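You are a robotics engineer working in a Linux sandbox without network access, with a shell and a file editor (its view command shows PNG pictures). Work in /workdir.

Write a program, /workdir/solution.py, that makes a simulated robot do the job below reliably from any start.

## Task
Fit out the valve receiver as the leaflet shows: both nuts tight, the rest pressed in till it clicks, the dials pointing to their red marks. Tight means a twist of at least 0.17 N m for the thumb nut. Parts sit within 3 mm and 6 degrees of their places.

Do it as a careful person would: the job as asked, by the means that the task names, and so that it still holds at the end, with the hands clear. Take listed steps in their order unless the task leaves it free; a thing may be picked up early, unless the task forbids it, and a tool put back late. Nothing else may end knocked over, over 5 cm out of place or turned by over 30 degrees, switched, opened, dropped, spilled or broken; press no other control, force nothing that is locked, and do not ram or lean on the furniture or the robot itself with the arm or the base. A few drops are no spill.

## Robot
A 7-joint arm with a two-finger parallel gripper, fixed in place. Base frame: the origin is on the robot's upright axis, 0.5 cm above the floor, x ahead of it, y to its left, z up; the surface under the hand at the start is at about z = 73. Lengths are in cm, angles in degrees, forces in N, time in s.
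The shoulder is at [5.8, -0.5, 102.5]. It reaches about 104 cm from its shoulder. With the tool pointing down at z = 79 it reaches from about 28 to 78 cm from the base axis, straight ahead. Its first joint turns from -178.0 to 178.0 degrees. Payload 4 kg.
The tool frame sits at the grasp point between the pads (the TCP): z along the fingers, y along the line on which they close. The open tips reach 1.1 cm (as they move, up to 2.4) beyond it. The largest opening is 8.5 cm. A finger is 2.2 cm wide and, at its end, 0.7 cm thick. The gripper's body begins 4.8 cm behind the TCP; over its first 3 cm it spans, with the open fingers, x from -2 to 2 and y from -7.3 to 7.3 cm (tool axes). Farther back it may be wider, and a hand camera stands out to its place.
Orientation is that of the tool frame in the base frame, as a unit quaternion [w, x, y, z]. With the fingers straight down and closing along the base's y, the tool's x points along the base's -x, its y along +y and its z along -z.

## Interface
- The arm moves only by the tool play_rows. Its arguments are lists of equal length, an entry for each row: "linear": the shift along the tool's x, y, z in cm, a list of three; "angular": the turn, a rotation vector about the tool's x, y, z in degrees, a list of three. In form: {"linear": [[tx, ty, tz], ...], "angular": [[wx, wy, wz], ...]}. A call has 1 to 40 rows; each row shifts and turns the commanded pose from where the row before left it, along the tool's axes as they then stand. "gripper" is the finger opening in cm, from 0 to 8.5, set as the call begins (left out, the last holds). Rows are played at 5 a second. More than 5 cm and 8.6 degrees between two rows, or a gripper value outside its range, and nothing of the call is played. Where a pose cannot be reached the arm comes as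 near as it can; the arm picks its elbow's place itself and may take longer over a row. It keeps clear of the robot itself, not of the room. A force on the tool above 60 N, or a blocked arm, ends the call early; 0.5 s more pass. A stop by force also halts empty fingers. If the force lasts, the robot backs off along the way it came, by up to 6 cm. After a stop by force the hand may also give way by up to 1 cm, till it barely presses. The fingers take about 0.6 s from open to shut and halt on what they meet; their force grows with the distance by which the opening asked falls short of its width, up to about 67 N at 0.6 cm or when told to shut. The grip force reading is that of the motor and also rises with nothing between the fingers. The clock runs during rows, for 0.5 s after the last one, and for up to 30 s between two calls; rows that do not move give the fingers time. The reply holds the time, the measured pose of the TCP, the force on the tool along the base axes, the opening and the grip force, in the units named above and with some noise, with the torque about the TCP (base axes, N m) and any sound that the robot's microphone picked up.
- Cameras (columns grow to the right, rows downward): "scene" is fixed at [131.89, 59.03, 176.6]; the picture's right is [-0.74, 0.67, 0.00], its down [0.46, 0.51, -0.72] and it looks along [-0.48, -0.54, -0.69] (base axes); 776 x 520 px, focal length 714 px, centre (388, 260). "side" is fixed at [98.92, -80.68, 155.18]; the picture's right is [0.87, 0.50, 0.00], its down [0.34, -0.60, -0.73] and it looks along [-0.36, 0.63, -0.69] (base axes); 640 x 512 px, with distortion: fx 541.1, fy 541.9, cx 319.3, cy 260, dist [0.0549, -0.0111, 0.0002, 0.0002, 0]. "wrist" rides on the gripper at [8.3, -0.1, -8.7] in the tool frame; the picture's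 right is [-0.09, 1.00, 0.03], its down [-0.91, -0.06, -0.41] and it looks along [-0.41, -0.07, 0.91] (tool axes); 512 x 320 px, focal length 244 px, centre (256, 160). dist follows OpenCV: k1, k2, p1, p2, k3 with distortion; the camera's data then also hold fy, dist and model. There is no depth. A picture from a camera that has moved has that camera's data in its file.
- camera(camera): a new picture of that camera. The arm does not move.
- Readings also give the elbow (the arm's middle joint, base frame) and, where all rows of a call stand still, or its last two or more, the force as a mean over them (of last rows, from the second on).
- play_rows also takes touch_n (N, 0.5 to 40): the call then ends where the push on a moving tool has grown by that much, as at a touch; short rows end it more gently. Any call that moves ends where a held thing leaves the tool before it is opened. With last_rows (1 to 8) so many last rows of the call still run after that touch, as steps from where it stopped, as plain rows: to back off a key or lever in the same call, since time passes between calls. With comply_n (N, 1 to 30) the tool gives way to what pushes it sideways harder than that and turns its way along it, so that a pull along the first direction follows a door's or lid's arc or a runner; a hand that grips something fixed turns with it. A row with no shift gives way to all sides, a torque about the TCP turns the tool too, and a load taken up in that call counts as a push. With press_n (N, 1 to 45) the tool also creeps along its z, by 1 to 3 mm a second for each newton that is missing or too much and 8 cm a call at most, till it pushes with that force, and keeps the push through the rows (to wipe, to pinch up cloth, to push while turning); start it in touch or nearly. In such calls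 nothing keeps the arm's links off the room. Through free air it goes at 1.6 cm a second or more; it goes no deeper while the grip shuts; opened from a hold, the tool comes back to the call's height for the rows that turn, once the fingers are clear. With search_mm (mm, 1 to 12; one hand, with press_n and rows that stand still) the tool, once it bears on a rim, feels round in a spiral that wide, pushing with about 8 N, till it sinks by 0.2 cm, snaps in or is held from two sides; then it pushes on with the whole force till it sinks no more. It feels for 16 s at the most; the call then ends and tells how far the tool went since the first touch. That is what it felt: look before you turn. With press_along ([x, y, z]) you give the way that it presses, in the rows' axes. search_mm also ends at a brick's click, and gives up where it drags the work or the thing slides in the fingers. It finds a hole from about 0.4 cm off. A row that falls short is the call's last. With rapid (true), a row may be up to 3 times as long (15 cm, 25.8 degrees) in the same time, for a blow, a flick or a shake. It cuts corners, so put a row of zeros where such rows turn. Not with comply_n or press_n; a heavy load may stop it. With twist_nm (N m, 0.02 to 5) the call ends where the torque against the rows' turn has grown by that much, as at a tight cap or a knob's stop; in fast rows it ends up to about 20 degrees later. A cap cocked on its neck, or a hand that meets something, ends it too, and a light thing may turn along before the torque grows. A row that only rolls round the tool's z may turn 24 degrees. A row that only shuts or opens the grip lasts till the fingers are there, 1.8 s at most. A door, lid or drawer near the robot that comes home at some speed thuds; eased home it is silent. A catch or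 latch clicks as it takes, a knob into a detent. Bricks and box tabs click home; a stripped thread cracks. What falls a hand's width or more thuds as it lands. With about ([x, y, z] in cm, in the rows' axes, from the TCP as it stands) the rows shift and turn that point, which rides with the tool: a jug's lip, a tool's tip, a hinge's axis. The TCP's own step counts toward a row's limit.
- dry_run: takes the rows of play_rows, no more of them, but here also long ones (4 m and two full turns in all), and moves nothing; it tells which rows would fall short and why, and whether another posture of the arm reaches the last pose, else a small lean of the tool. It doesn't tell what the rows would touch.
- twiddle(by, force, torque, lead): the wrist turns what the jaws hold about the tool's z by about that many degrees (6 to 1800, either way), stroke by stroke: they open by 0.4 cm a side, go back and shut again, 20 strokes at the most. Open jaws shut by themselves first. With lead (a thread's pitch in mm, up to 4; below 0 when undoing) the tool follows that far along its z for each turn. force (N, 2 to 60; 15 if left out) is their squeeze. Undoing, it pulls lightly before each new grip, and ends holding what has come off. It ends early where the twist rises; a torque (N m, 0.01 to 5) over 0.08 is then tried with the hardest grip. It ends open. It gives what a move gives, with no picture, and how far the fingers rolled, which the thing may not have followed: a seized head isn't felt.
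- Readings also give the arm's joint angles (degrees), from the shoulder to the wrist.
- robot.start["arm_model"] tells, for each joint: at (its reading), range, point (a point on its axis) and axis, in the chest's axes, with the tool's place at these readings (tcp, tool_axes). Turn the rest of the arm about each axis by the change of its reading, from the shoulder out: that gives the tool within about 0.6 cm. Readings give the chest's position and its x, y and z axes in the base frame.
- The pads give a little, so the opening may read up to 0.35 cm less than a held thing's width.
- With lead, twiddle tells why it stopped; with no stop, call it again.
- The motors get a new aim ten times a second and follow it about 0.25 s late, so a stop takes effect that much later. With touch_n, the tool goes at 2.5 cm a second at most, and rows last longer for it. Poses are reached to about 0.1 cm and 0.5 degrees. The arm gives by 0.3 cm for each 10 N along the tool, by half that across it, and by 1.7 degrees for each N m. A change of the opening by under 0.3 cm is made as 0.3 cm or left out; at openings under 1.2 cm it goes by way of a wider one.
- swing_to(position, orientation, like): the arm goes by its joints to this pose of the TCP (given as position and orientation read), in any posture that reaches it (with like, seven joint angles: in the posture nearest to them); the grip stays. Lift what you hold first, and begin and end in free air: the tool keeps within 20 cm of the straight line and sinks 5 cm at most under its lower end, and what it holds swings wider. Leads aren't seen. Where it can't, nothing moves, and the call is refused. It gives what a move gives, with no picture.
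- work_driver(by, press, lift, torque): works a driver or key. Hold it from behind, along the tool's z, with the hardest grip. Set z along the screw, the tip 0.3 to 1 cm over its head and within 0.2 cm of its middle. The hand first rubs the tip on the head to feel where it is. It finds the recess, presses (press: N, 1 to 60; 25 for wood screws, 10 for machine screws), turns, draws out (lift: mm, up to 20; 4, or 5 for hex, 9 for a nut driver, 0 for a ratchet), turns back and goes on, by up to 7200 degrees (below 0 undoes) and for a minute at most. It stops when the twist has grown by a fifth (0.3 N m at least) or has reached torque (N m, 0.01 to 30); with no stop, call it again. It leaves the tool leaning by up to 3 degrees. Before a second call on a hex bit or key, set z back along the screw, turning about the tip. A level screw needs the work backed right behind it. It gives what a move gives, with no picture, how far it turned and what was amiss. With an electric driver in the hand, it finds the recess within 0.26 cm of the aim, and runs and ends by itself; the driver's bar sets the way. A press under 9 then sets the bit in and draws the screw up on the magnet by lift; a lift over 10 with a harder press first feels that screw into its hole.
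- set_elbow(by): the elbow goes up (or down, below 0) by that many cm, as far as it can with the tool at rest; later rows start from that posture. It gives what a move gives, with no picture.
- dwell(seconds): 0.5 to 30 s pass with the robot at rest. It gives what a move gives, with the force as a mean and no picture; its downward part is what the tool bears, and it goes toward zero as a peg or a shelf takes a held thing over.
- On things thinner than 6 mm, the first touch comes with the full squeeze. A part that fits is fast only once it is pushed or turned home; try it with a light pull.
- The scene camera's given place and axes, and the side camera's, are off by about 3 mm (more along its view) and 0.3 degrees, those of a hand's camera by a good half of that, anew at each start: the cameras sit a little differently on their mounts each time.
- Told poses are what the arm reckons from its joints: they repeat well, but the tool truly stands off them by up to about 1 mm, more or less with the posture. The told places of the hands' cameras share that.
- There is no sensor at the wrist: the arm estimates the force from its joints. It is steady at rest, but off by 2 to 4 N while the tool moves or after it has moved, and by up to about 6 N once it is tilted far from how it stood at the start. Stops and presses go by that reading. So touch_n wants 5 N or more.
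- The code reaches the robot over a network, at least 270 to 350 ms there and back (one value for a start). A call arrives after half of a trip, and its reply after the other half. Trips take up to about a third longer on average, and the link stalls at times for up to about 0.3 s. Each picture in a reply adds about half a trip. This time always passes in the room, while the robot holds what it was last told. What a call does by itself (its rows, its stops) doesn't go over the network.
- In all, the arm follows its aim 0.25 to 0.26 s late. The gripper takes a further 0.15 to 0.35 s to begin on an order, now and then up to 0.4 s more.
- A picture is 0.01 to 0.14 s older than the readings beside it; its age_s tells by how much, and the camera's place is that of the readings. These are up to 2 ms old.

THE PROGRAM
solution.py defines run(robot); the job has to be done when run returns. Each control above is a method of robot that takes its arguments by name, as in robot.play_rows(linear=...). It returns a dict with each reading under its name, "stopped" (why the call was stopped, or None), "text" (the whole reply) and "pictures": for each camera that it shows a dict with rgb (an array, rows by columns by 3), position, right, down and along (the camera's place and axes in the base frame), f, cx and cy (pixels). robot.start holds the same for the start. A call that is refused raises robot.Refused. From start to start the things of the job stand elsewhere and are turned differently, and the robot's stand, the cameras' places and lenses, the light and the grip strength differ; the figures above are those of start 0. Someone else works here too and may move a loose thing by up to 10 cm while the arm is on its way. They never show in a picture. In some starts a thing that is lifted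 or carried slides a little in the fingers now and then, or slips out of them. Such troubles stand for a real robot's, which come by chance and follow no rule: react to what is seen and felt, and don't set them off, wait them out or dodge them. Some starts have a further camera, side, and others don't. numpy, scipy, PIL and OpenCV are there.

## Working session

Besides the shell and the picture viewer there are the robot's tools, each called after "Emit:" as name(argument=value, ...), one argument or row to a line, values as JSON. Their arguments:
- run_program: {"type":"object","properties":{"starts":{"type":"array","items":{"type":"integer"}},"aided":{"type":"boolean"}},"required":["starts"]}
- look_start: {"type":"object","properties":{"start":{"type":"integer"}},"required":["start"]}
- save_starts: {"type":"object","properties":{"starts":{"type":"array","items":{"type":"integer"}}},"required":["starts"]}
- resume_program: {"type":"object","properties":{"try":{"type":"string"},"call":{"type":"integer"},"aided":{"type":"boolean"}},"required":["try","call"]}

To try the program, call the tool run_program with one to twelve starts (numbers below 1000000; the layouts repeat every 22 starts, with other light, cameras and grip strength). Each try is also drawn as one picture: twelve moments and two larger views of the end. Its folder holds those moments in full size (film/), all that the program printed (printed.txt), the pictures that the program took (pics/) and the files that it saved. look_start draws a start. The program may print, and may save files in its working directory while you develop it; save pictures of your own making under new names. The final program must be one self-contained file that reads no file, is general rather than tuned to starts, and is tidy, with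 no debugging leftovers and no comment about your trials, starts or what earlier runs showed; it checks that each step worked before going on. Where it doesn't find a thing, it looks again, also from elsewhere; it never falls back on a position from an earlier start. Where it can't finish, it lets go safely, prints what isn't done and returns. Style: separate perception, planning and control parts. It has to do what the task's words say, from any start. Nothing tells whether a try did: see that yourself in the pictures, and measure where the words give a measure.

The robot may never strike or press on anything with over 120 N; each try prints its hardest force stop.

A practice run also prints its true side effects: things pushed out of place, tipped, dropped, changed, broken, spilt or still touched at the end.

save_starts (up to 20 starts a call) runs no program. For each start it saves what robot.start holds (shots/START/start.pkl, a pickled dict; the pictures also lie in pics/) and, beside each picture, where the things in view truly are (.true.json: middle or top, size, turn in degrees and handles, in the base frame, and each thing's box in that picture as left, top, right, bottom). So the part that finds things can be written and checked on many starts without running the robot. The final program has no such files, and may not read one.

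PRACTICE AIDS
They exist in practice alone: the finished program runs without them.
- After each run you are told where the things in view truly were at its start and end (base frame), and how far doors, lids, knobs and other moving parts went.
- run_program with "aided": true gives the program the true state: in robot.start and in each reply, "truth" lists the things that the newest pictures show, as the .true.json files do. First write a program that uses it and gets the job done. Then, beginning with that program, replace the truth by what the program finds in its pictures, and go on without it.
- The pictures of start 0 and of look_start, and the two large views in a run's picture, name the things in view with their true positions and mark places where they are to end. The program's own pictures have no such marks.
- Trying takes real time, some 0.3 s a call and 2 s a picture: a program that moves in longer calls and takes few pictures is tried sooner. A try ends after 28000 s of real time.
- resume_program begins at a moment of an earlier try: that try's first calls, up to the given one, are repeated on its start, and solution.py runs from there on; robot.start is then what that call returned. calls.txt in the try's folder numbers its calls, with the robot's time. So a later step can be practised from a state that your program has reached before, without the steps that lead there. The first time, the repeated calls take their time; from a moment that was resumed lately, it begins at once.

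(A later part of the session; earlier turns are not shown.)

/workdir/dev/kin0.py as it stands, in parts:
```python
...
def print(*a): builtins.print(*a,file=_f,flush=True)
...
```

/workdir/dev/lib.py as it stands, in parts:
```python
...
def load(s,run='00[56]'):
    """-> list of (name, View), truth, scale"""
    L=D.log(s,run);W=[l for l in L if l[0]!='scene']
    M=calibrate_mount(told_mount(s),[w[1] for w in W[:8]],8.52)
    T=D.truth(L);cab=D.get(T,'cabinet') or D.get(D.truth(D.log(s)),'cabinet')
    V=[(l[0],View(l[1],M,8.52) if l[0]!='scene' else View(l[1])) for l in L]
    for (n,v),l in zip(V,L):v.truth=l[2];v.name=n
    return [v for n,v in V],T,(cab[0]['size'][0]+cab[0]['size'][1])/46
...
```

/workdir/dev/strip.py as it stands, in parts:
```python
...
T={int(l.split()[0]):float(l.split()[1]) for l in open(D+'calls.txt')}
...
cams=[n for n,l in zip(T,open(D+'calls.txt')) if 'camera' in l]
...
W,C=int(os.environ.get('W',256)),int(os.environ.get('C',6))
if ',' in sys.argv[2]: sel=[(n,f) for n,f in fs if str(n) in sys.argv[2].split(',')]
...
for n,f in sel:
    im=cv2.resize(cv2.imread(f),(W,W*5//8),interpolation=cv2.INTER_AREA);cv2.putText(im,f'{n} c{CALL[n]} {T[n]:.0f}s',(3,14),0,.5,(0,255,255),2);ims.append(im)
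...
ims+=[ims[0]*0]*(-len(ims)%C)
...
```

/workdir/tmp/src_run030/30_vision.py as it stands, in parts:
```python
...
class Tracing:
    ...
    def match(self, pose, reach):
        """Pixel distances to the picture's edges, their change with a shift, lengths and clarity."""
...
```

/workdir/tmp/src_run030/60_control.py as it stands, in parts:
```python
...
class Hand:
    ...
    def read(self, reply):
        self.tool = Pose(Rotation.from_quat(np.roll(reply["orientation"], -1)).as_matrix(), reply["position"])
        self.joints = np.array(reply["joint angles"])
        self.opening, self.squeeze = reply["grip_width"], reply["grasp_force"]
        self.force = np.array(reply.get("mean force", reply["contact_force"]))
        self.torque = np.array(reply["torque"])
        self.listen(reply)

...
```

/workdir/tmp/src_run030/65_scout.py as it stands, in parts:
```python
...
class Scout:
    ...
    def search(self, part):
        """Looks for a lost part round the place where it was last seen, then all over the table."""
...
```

View /workdir/tmp/a.png

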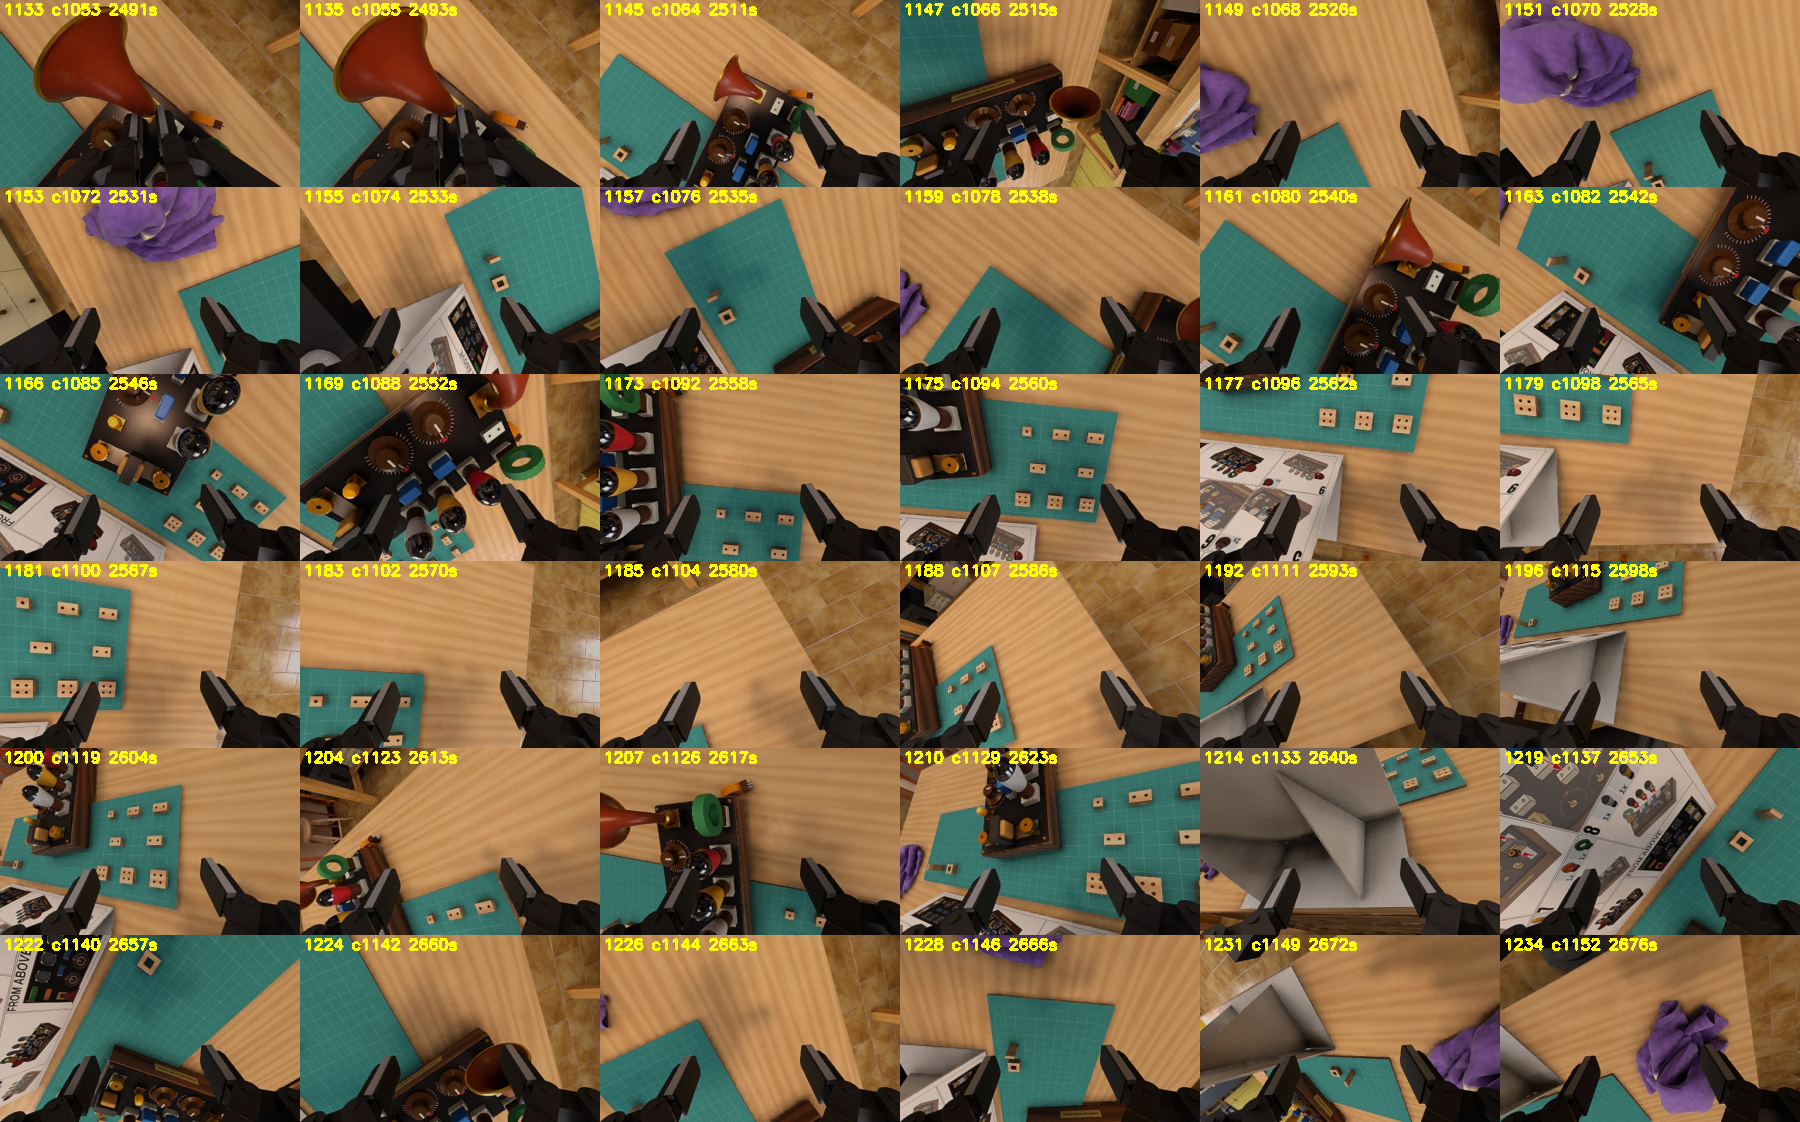

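```bash
cd /workdir && python - <<'E'
s=open('/workdir/dev/strip.py').read()
s=s.replace("W,C=int(","allp=sorted({int(os.path.basename(f).split('_')[0]) for f in glob.glob(D+'pics/*.png')}-{0})\nCALL=dict(zip(allp,cams));T={n:T[c] for n,c in CALL.items()}\nW,C=int(")
s=s.replace("f'{n} {T[n]:.0f}s'","f'{n} c{CALL[n]} {T[n]:.0f}s'").replace("print(len(ims),'pictures; names are call numbers:',sum(n in cams for n,f in fs),'of',len(fs))","print(len(ims),'pictures',len(allp),len(cams))")
open('/workdir/dev/strip.py','w').write(s)
E
C=7 python dev/strip.py 30_132017 1880 2130; cp tmp/a.png tmp/b.png;  C=6 W=300 python dev/strip.py 30_132017 2480 2680
```

```text
18 pictures 377 377
36 pictures 377 377
```

View /workdir/tmp/b.png

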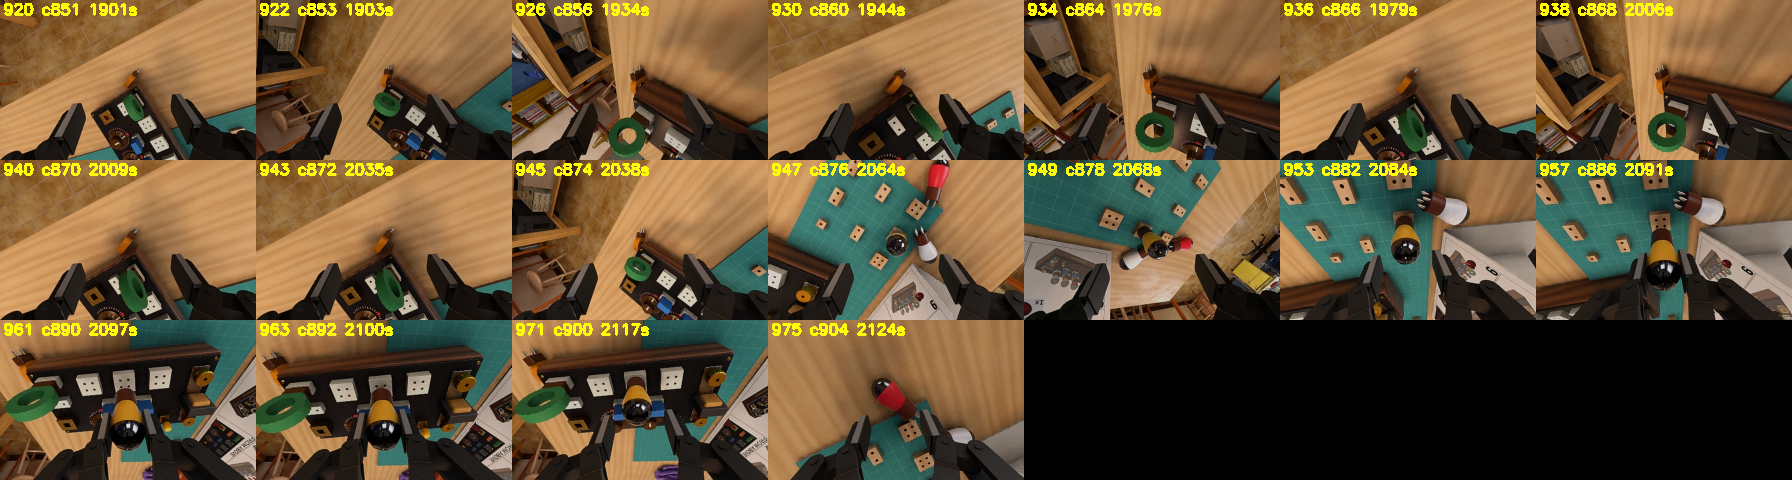

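View /workdir/tmp/a.png

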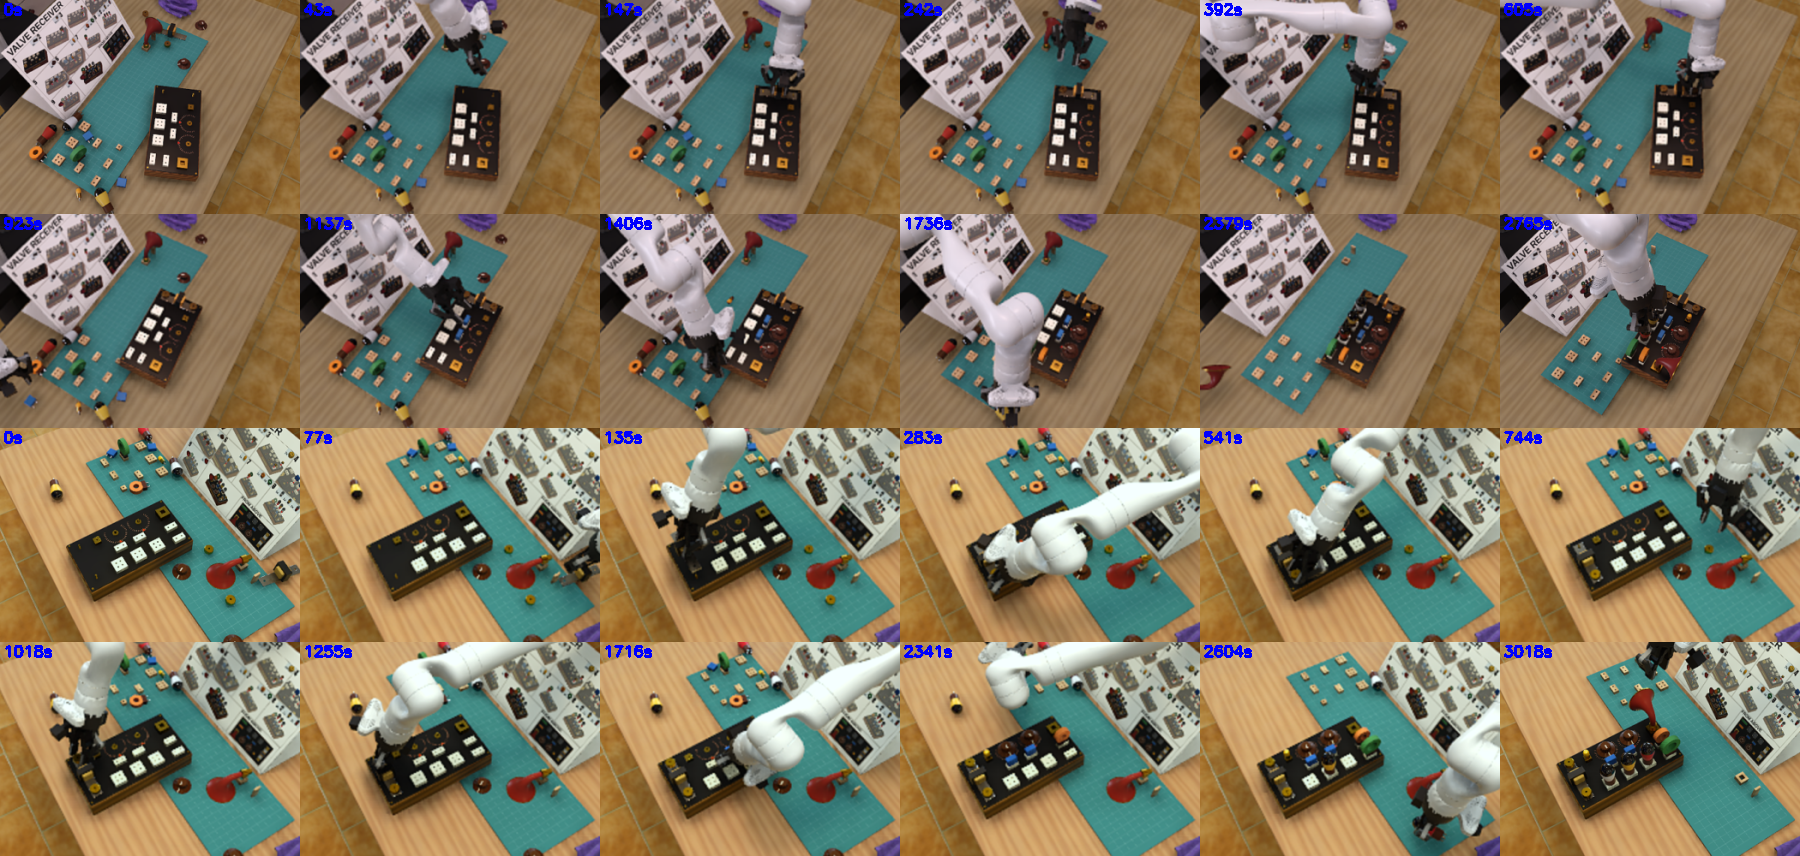

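```bash
cd /workdir
python - <<'E'
import cv2,glob,numpy as np
rows=[]
for s in(198020,242000):
    fs=sorted(glob.glob(f'/workdir/runs/030_start{s}/film/*.png'));ims=[]
    for f in fs:
        im=cv2.imread(f)[90:340,150:500].copy();im=cv2.resize(im,(300,214),interpolation=cv2.INTER_AREA);cv2.putText(im,f.split('_')[-1][:-4],(3,14),0,.5,(255,0,0),2);ims.append(im)
    rows+=[np.hstack(ims[:6]),np.hstack(ims[6:])]
cv2.imwrite('/workdir/tmp/a.png',np.vstack(rows))
E
grep -h -E "^plan .*coil|CLICK|^== .*coil|TROUBLE|^seating" runs/02[148]*/log.txt | awk '/^==/{c=($0~/coil/)} c' | head -0
python - <<'E'
import glob,re,collections
S=collections.Counter()
for f in glob.glob('/workdir/runs/02[148]*/log.txt'):
    for b in re.split(r'\n(?=== )',open(f).read()):
        m=re.match(r'== (orange|green) coil',b)
        if not m:continue
        w=re.search(r'\nwidth ([\d.]+)',b)
        if not w:continue
        grip='rim' if float(w.group(1))>3 else 'face'
        to='seat' if '\nseating' in b else 'holder' if '\npoke' in b else 'ground'
        out='slip' if 'slipped' in b else 'click' if '\nCLICK' in b else 'nohome' if 'did not go home' in b else 'noclick' if to=='seat' else 'ok'
        S[m.group(1),grip,to,out]+=1
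for k in sorted(S):print(k,S[k])
E
grep -h -E "in seat" runs/02[148]*/log.txt | awk '{print $NF}' | tr -d ']' | sort -n | uniq -c | awk '{printf "%s:%s ",$2,$1}'
```

```text
('green', 'face', 'seat', 'click') 30
('green', 'face', 'seat', 'slip') 1
('green', 'rim', 'ground', 'ok') 1
('green', 'rim', 'holder', 'ok') 2
('green', 'rim', 'seat', 'click') 3
('green', 'rim', 'seat', 'noclick') 2
('green', 'rim', 'seat', 'nohome') 1
('orange', 'face', 'seat', 'click') 2
('orange', 'rim', 'ground', 'ok') 20
('orange', 'rim', 'ground', 'slip') 2
('orange', 'rim', 'holder', 'ok') 2
('orange', 'rim', 'seat', 'click') 32
('orange', 'rim', 'seat', 'noclick') 3
('orange', 'rim', 'seat', 'nohome') 1
('orange', 'rim', 'seat', 'slip') 3
-0.18:1 :14 0.03:1 0.05:1 0.06:4 0.07:2 0.08:3 0.09:2 0.1:1 0.11:4 0.13:1 0.15:1 0.16:1 0.17:3 0.18:4 0.19:1 0.2:1 0.21:1 0.25:2 0.26:2 0.31:1 0.33:1 0.35:1 0.37:1 0.39:2 0.41:2 0.44:2 0.45:4 0.46:2 0.47:4 0.48:1 0.49:4 0.51:3 0.52:1 0.53:3 0.54:2 0.55:7 0.56:6 0.57:3 0.59:1 0.61:3 0.63:2 0.64:1 0.65:2 0.67:1 0.79:1 
```

View /workdir/tmp/a.png

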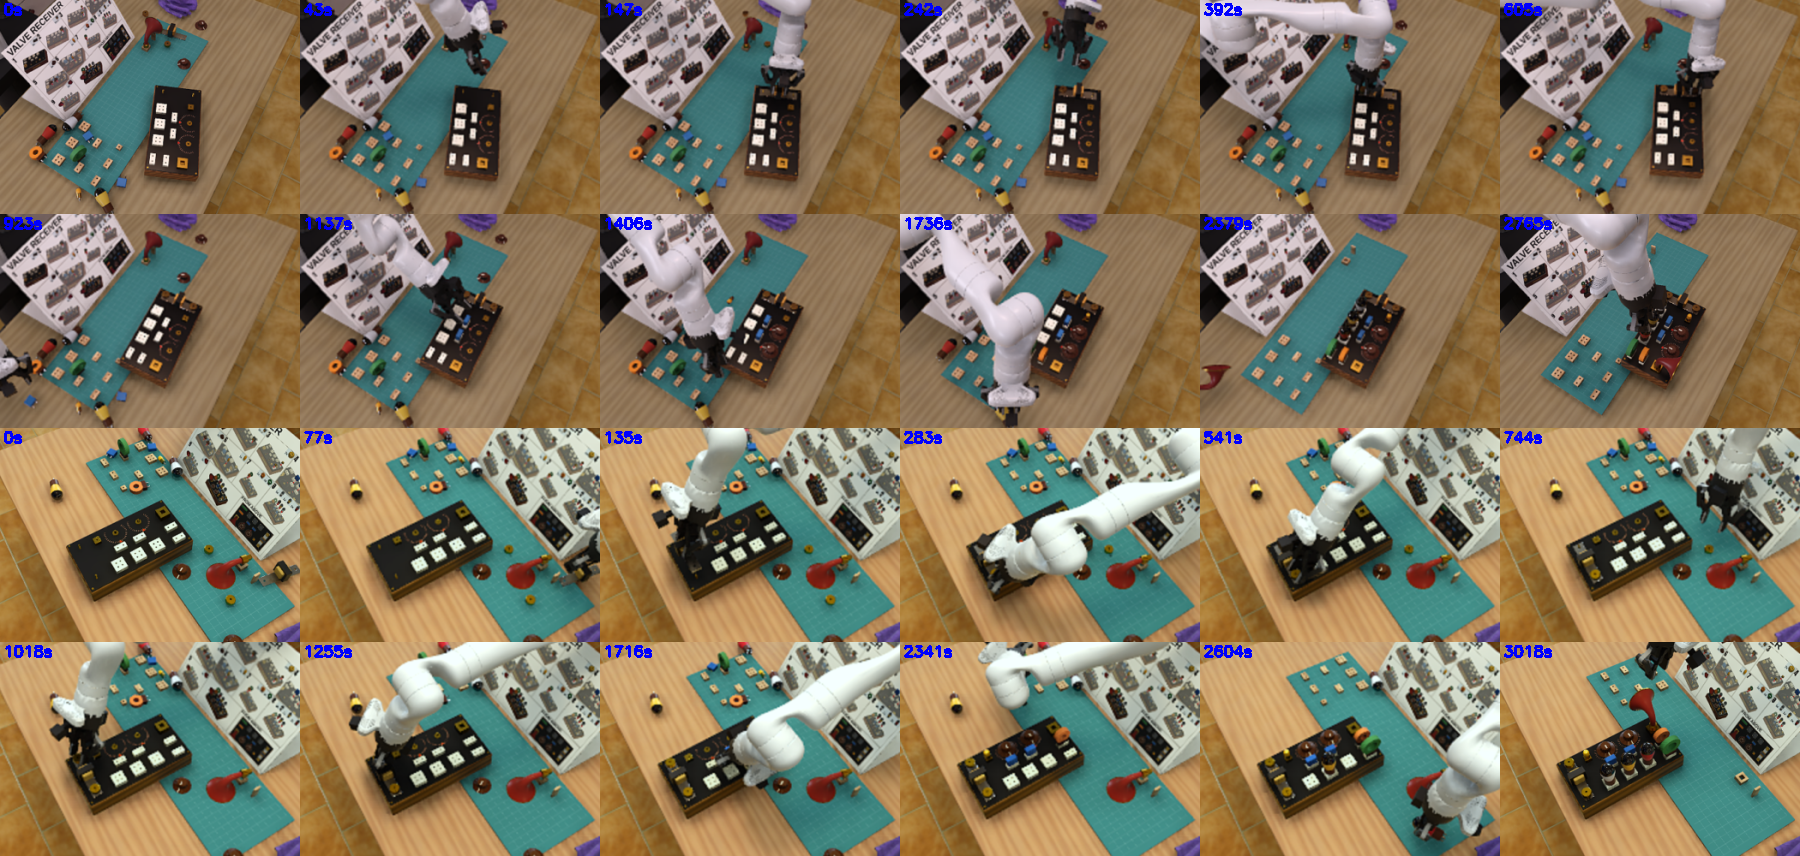

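```bash
cd /workdir && cat > dev/nutend.py <<'E'
import glob,re,sys,pickle,numpy as np
for d in sorted(sum((glob.glob(f'/workdir/runs/{r}_*') for r in sys.argv[1:]),[])):
    try:f=open(d+'/views.pkl','rb')
    except OSError:continue
    cab={}
    while True:
        try:r=pickle.load(f)
        except EOFError:break
        c=[t for t in r['truth'] or [] if 'cabinet' in t['name']]
        if c:cab[r['name']]=np.r_[c[0]['centre'][:2],c[0]['yaw']]
        if 'condenser' in r['name']:break
    for b in re.split(r'\n(?=== )',open(d+'/log.txt').read()):
        n=re.findall(r'NUT turned (\S+) borne (\S+)',b)
        if not n:continue
        n=np.array(n,float);names=[x for x in re.findall(r'\n(d\d+_\w+)',b) if x in cab]
        mv=cab[names[-1]]-cab[names[0]] if names else np.zeros(3)
        st=re.search(r'stroke (\S+) (\d+) lean (\S+)',b);lim=re.findall(r"'twist_nm': ([\d.]+)",b);g=max(map(float,re.findall(r" g \S+ (\S+)",b)))
        print(d[-11:].replace('start','').split('/')[-1],'sp',st[2],'ln',st[3][:-2],'G%.0f'%g,'n',len(n),'tot %.0f'%n[:,0].sum(),'lim',lim[-1],'cab %.1f %.0f |'%(np.hypot(*mv[:2]),mv[2]),' '.join('%.0f/%.0f'%(a,100*t) for a,t in n[-5:]),'TR' if 'TROUBLE' in b else '')
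E
python dev/nutend.py 024 028; awk '$2>640 && $2<800' runs/030_start198020/calls.txt | awk '{printf "%s%.1f ", ($4=="play_rows"?"":substr($4,1,1)$1":"), $2-t; t=$2}'
```

```text
024_71 sp 150 ln 0 G46 n 20 tot 2537 lim 0.35 cab 0.1 -1 | 150/-2 97/20 18/17 18/49 4/64 
024_71 sp 120 ln 24 G45 n 24 tot 2524 lim 0.35 cab 0.1 0 | 71/-3 120/2 47/35 4/58 4/62 
024_72 sp 165 ln 0 G89 n 20 tot 2328 lim 0.3 cab 0.1 0 | 9/27 5/27 40/62 7/69 5/52 
024_72 sp 135 ln 0 G89 n 22 tot 2301 lim 0.4 cab 0.1 0 | 135/14 114/32 10/30 7/48 11/61 
024_74 sp 165 ln 0 G86 n 14 tot 1958 lim 0.3 cab 0.0 0 | 165/-1 165/-2 118/13 19/47 4/35 
024_74 sp 165 ln 0 G86 n 15 tot 1970 lim 0.3 cab 0.0 0 | 165/5 110/11 21/64 4/28 18/30 
024_76 sp 165 ln 0 G80 n 16 tot 2106 lim 0.3 cab 0.1 0 | 165/9 165/13 28/27 5/40 21/34 
024_76 sp 165 ln 0 G80 n 16 tot 2104 lim 0.3 cab 0.1 0 | 165/-3 165/-5 84/53 5/52 4/33 
024_77 sp 120 ln 12 G41 n 24 tot 2488 lim 0.3 cab 0.1 0 | 120/9 124/5 29/23 7/26 5/33 
024_77 sp 135 ln 12 G40 n 22 tot 2479 lim 0.3 cab 0.0 0 | 135/-3 28/11 6/31 8/43 7/27 
024_81 sp 120 ln 13 G82 n 22 tot 2314 lim 0.25 cab 1.9 -12 | 120/-9 114/28 25/76 4/26 9/25 
024_81 sp 165 ln 0 G83 n 16 tot 2301 lim 0.25 cab 0.2 0 | 165/-4 166/2 130/25 21/45 4/48 
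024_82 sp 150 ln 2 G44 n 25 tot 2670 lim 0.45 cab 0.2 -2 | 150/16 98/25 150/23 41/36 42/46 
024_82 sp 165 ln 2 G44 n 16 tot 1967 lim 0.3 cab 0.1 0 | 54/-0 68/39 8/22 10/43 11/42 
024_84 sp 165 ln 0 G88 n 18 tot 2404 lim 0.3 cab 0.1 -1 | 165/-4 165/3 52/48 7/43 11/46 
024_84 sp 165 ln 0 G88 n 17 tot 2399 lim 0.3 cab 0.0 0 | 165/1 165/5 158/25 5/36 10/57 
024_85 sp 165 ln 0 G92 n 15 tot 2134 lim 0.3 cab 0.1 0 | 165/-2 165/1 141/16 6/44 5/54 
024_85 sp 165 ln 0 G92 n 15 tot 2153 lim 0.25 cab 0.1 0 | 165/2 165/-0 140/39 26/58 4/69 
024_86 sp 150 ln 3 G74 n 17 tot 1956 lim 0.3 cab 0.0 0 | 131/22 9/17 5/24 5/27 6/31 
024_86 sp 105 ln 11 G74 n 22 tot 1952 lim 0.3 cab 0.1 0 | 105/0 105/29 7/29 11/47 4/47 
024_87 sp 165 ln 0 G82 n 15 tot 2062 lim 0.3 cab 0.0 0 | 165/-1 165/4 64/0 13/53 5/50 
024_87 sp 165 ln 0 G82 n 15 tot 2049 lim 0.3 cab 0.0 0 | 165/5 165/-7 59/8 5/42 4/54 
28_100 sp 165 ln 0 G42 n 16 tot 2106 lim 0.25 cab 0.1 0 | 165/7 104/25 5/30 8/24 9/33 
28_100 sp 165 ln 0 G42 n 18 tot 2164 lim 0.4 cab 0.1 0 | 16/33 6/17 15/30 6/18 24/52 
28_101 sp 120 ln 24 G64 n 19 tot 1920 lim 0.3 cab 0.1 0 | 120/4 120/31 5/30 7/38 12/40 
28_101 sp 105 ln 12 G64 n 20 tot 1933 lim 0.3 cab 0.1 0 | 105/10 106/5 95/13 19/41 30/59 
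28_102 sp 135 ln 1 G40 n 17 tot 1850 lim 0.25 cab 0.1 0 | 135/4 69/42 15/43 5/27 4/26 
28_102 sp 165 ln 0 G40 n 15 tot 1857 lim 0.3 cab 0.1 -1 | 165/5 133/35 5/29 29/52 5/40 
28_105 sp 165 ln 0 G48 n 15 tot 1990 lim 0.25 cab 0.1 -2 | 165/-5 158/26 6/37 5/28 6/37 
28_105 sp 150 ln 0 G48 n 17 tot 2009 lim 0.25 cab 0.1 -1 | 150/0 34/29 7/42 10/35 8/40 
28_108 sp 165 ln 2 G87 n 14 tot 1957 lim 0.25 cab 0.0 1 | 165/-2 165/-4 122/38 16/68 4/62 
28_108 sp 120 ln 12 G87 n 18 tot 1970 lim 0.25 cab 0.1 1 | 120/3 120/1 121/-8 25/34 24/83 
028_88 sp 75 ln 22 G79 n 37 tot 2517 lim 0.4 cab 0.1 0 | 75/-8 75/8 22/41 10/11 6/59 
028_88 sp 60 ln 21 G78 n 45 tot 2529 lim 0.4 cab 0.1 0 | 60/6 60/-8 21/62 8/6 12/66 
028_89 sp 165 ln 0 G35 n 16 tot 2157 lim 0.25 cab 0.0 0 | 165/6 161/28 6/34 4/44 5/49 
028_89 sp 165 ln 1 G35 n 15 tot 2160 lim 0.25 cab 0.0 0 | 165/2 165/-1 169/35 6/48 5/39 
028_90 sp 90 ln 23 G66 n 22 tot 1868 lim 0.4 cab 0.0 0 | 90/3 90/0 90/9 90/4 90/-10 TR
028_90 sp 90 ln 22 G66 n 3 tot 223 lim 0.25 cab 0.0 0 | 90/-8 94/2 39/17 TR
028_90 sp 105 ln 22 G66 n 24 tot 2124 lim 0.5 cab 0.0 0 | 105/14 105/-1 45/17 28/41 11/67 
028_90 sp 90 ln 22 G66 n 3 tot 39 lim 0.25 cab 0.1 0 | 30/33 5/55 4/31 
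028_91 sp 150 ln 1 G60 n 16 tot 1824 lim 0.3 cab 0.1 0 | 21/0 125/22 5/39 9/38 15/56 
028_91 sp 120 ln 12 G60 n 18 tot 1816 lim 0.3 cab 0.1 0 | 120/-6 120/-1 65/35 8/37 9/49 
028_92 sp 150 ln 2 G88 n 18 tot 2241 lim 0.3 cab 0.0 -2 | 150/0 150/6 36/25 4/47 4/46 
028_92 sp 150 ln 2 G88 n 18 tot 2245 lim 0.3 cab 0.2 -1 | 150/8 150/-0 43/43 12/43 4/65 
028_95 sp 150 ln 2 G84 n 17 tot 2233 lim 0.3 cab 0.0 0 | 150/-4 150/-0 100/11 6/32 27/51 
028_95 sp 165 ln 2 G84 n 17 tot 2215 lim 0.3 cab 0.1 0 | 165/-0 164/18 6/32 4/36 5/57 
028_97 sp 90 ln 25 G55 n 27 tot 2140 lim 0.35 cab 0.1 0 | 90/15 90/19 37/42 9/49 9/46 
028_97 sp 105 ln 23 G56 n 27 tot 2193 lim 0.5 cab 0.3 -4 | 16/47 5/12 36/75 6/68 9/84 
641.3 1.7 3.5 1.1 1.9 5.7 1.7 3.4 1.8 4.3 1.7 3.4 1.3 1.7 4.7 1.3 1.7 2.7 1.1 1.9 3.9 1.5 3.7 1.0 1.9 4.7 1.8 3.5 1.0 1.8 4.8 1.6 4.3 1.3 1.9 4.3 1.8 3.2 1.1 1.9 4.2 2.2 3.3 1.1 1.6 4.3 2.4 4.3 1.2 1.8 5.9 1.7 3.5 1.1 1.9 5.0 1.5 3.6 1.1 2.0 5.1 1.3 
```

```bash
cd /workdir && awk '/^stroke/{k++} k==1' runs/028_start90/log.txt | grep -E "^stroke|NUT|TROUBLE|'gripper': 0(\.0)?\}|^d0|in seat" | sed -E "s/^ +\. [0-9]+ [0-9.]+ play_ \{[^}]*\} //; s/ q \[.*//" | cut -c1-110 | sed -n '1,5p;22,25p;38,56p'; awk '$2>230 && $2<1500' runs/030_start242000/calls.txt | awk '$4=="camera"{printf "c%s@%d ",$1,$2}'; W=300 C=6 python dev/strip.py 30_242000 230 1480
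```

```text
stroke 4.7 90 lean 23.0 [0.   0.   2.31]
p [83.03, -7.15, 83.02] F [0.73, 0.28, 0.48] T [0.17, 0.14, 0.04] g 2.38 65.5
NUT turned 90 borne -0.07 [0.04 0.11 0.07]
p [83.06, -7.2, 83.02] F [1.84, -0.61, 0.43] T [0.0, -0.03, -0.12] g 2.38 65.2
NUT turned 90 borne -0.04 [-0.09  0.07  0.  ]
p [83.02, -7.21, 82.95] F [0.98, -0.12, -0.99] T [-0.05, -0.19, -0.16] g 2.41 65.6
NUT turned 90 borne -0.01 [ 0.03  0.07 -0.03]
p [82.97, -7.25, 82.87] F [0.59, -0.67, -0.32] T [-0.13, -0.25, -0.28] g 2.38 65.4
NUT turned 90 borne -0.07 [-0.08 -0.08 -0.11]
p [83.02, -7.18, 83.03] F [0.94, 0.62, 0.09] T [-0.04, -0.04, -0.36] g 2.44 65.6
NUT turned 90 borne 0.00 [0.02 0.02 0.07]
p [82.98, -7.21, 82.91] F [0.82, 0.96, -0.86] T [-0.12, -0.18, -0.2] g 2.44 66.0
NUT turned 90 borne 0.09 [-0.04  0.04 -0.06]
p [83.04, -7.17, 82.94] F [0.56, 0.23, -1.79] T [-0.04, -0.13, -0.2] g 2.44 65.9
NUT turned 90 borne 0.04 [ 0.07  0.03 -0.03]
p [82.99, -7.22, 83.02] F [0.2, 1.82, -0.61] T [-0.22, -0.31, -0.33] g 2.44 65.8
NUT turned 90 borne -0.10 [ 0.07 -0.07  0.04]
p [83.09, -7.7, 83.77] F [-1.87, -0.58, 2.32] T [-0.04, -0.06, -0.27] g 0.0 52.7
TROUBLE it is not between the fingers
d018_inspect_thumbnut q 0.87 true-est [-0.    0.   -0.08] tilt 2/0 yaw 113.0/-21
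!in seat [ 0.02 -0.    0.2 ]
c114@231 c117@239 c120@243 c123@246 c126@252 c131@264 c368@720 c370@724 c373@731 c377@738 c382@753 c386@760 c390@770 c392@773 c396@780 c400@786 c402@790 c411@818 c415@826 c420@836 c424@843 c430@862 c432@864 c435@871 c438@875 c442@884 c447@896 c452@908 c674@1344 c678@1351 c682@1360 c702@1392 c706@1399 c710@1408 c735@1445 c739@1453 c744@1464 37 pictures 201 201
```

View /workdir/tmp/a.png

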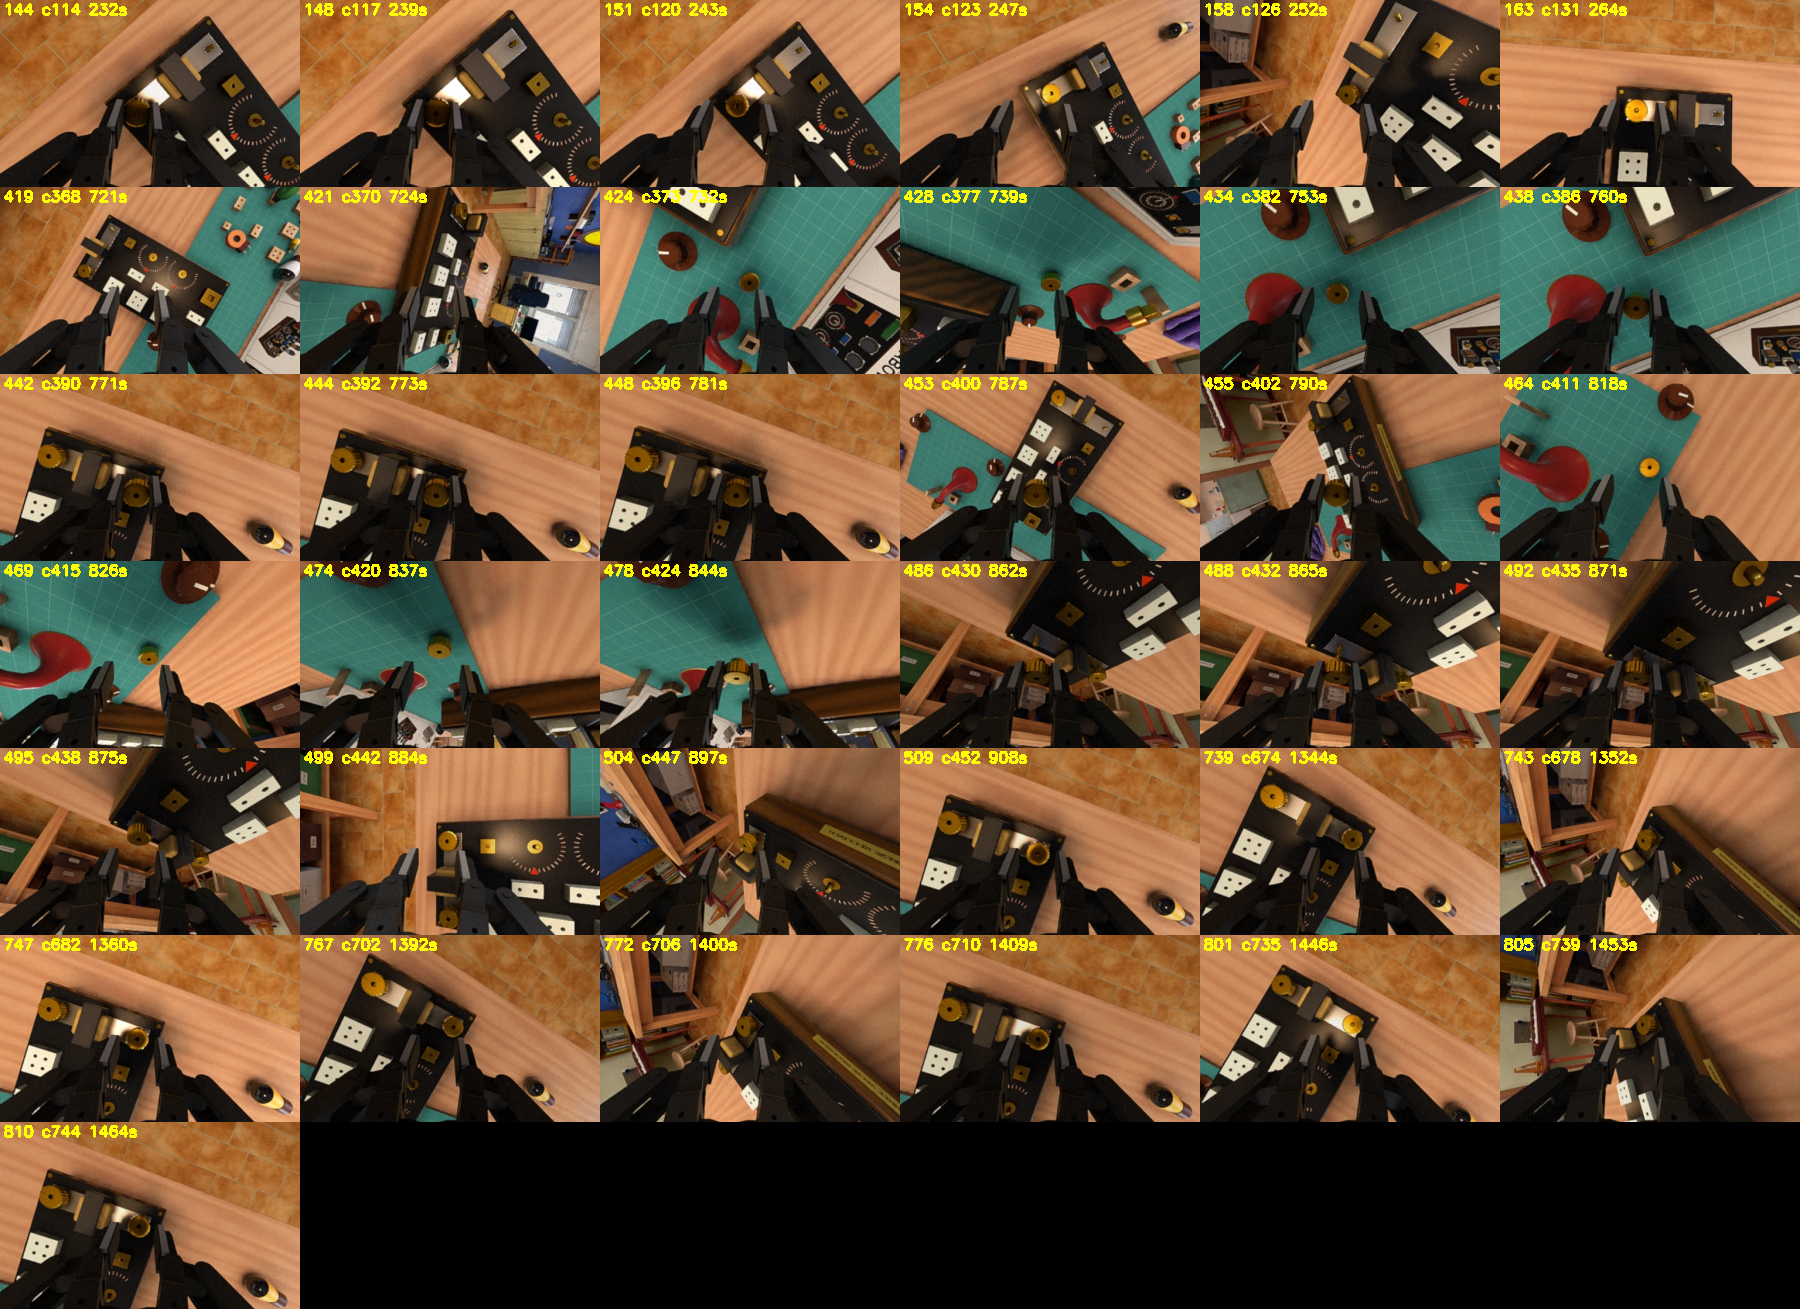

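```bash
cd /workdir; grep -B7 "not between" runs/028_start90/log.txt | sed -E "s/ F \[[^]]*\] T \[[^]]*\]//" | cut -c1-260
```

```text
   . 235 499.7 play_ {'n': 2, 'd': [0.0, 0.0, 0.0], 'gripper': 3.3} p [82.96, -5.94, 83.01] g 3.27 0.2 q [-3, 68, -21, 37, 40, 66, -60] 
NUT turned 90 borne -0.10 [ 0.07 -0.07  0.04]
   . 236 502.7 play_ {'n': 5, 'd': [0.0, 0.0, 0.0], 'rapid': True} p [82.91, -6.95, 82.89] g 3.27 0.0 q [-22, 78, -56, 25, 36, 74, 49] 
   . 237 503.9 play_ {'n': 1, 'd': [-0.06, 0.2, -0.12]} p [83.08, -7.44, 83.1] g 3.27 0.0 q [-21, 78, -56, 22, 36, 76, 50] 
   . 238 505.6 play_ {'n': 2, 'd': [0.0, 0.0, 0.0], 'gripper': 0.0} p [83.09, -7.7, 83.77] g 0.0 52.7 q [-21, 78, -56, 22, 36, 76, 50] 
   . 239 507.7 play_ {'n': 2, 'd': [0.0, 0.0, 0.0], 'gripper': 3.3} p [83.06, -7.7, 83.76] g 3.27 0.0 q [-21, 78, -56, 22, 36, 76, 50] 
   . 240 509.3 play_ {'n': 3, 'd': [1.14, -0.0, -2.78]} p [83.11, -7.49, 86.08] g 3.27 0.1 q [-20, 76, -56, 19, 35, 79, 51] 
TROUBLE it is not between the fingers
--
   . 269 576.5 play_ {'n': 2, 'd': [0.0, 0.0, 0.0], 'gripper': 3.3} p [82.76, -6.72, 83.03] g 3.33 0.0 q [-20, 66, -39, 50, 37, 52, -4] 
NUT turned 39 borne 0.17 [0.01 0.   0.06]
   . 270 578.6 play_ {'n': 2, 'd': [0.0, 0.0, 0.0], 'rapid': True} p [83.03, -7.19, 82.93] g 3.37 0.0 q [-21, 78, -56, 24, 36, 75, 49] 
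   . 271 579.8 play_ {'n': 1, 'd': [-0.02, 0.04, -0.05]} p [83.0, -7.31, 82.99] g 3.37 0.0 q [-21, 78, -56, 24, 36, 75, 49] 
   . 272 582.3 play_ {'n': 2, 'd': [0.0, 0.0, 0.0], 'gripper': 0.0} p [83.17, -7.68, 83.78] g 0.0 52.7 q [-22, 77, -56, 24, 36, 75, 49] {'stopped': 'stopped in row 2: the held thing left the tool'}
   . 273 584.2 play_ {'n': 2, 'd': [0.0, 0.0, 0.0], 'gripper': 3.3} p [83.17, -7.7, 83.76] g 3.27 0.0 q [-22, 77, -56, 24, 36, 75, 49] 
   . 274 586.1 play_ {'n': 4, 'd': [1.16, 0.0, -2.77]} p [83.23, -7.77, 86.7] g 3.27 0.1 q [-20, 76, -55, 19, 35, 79, 50] 
TROUBLE it is not between the fingers
```

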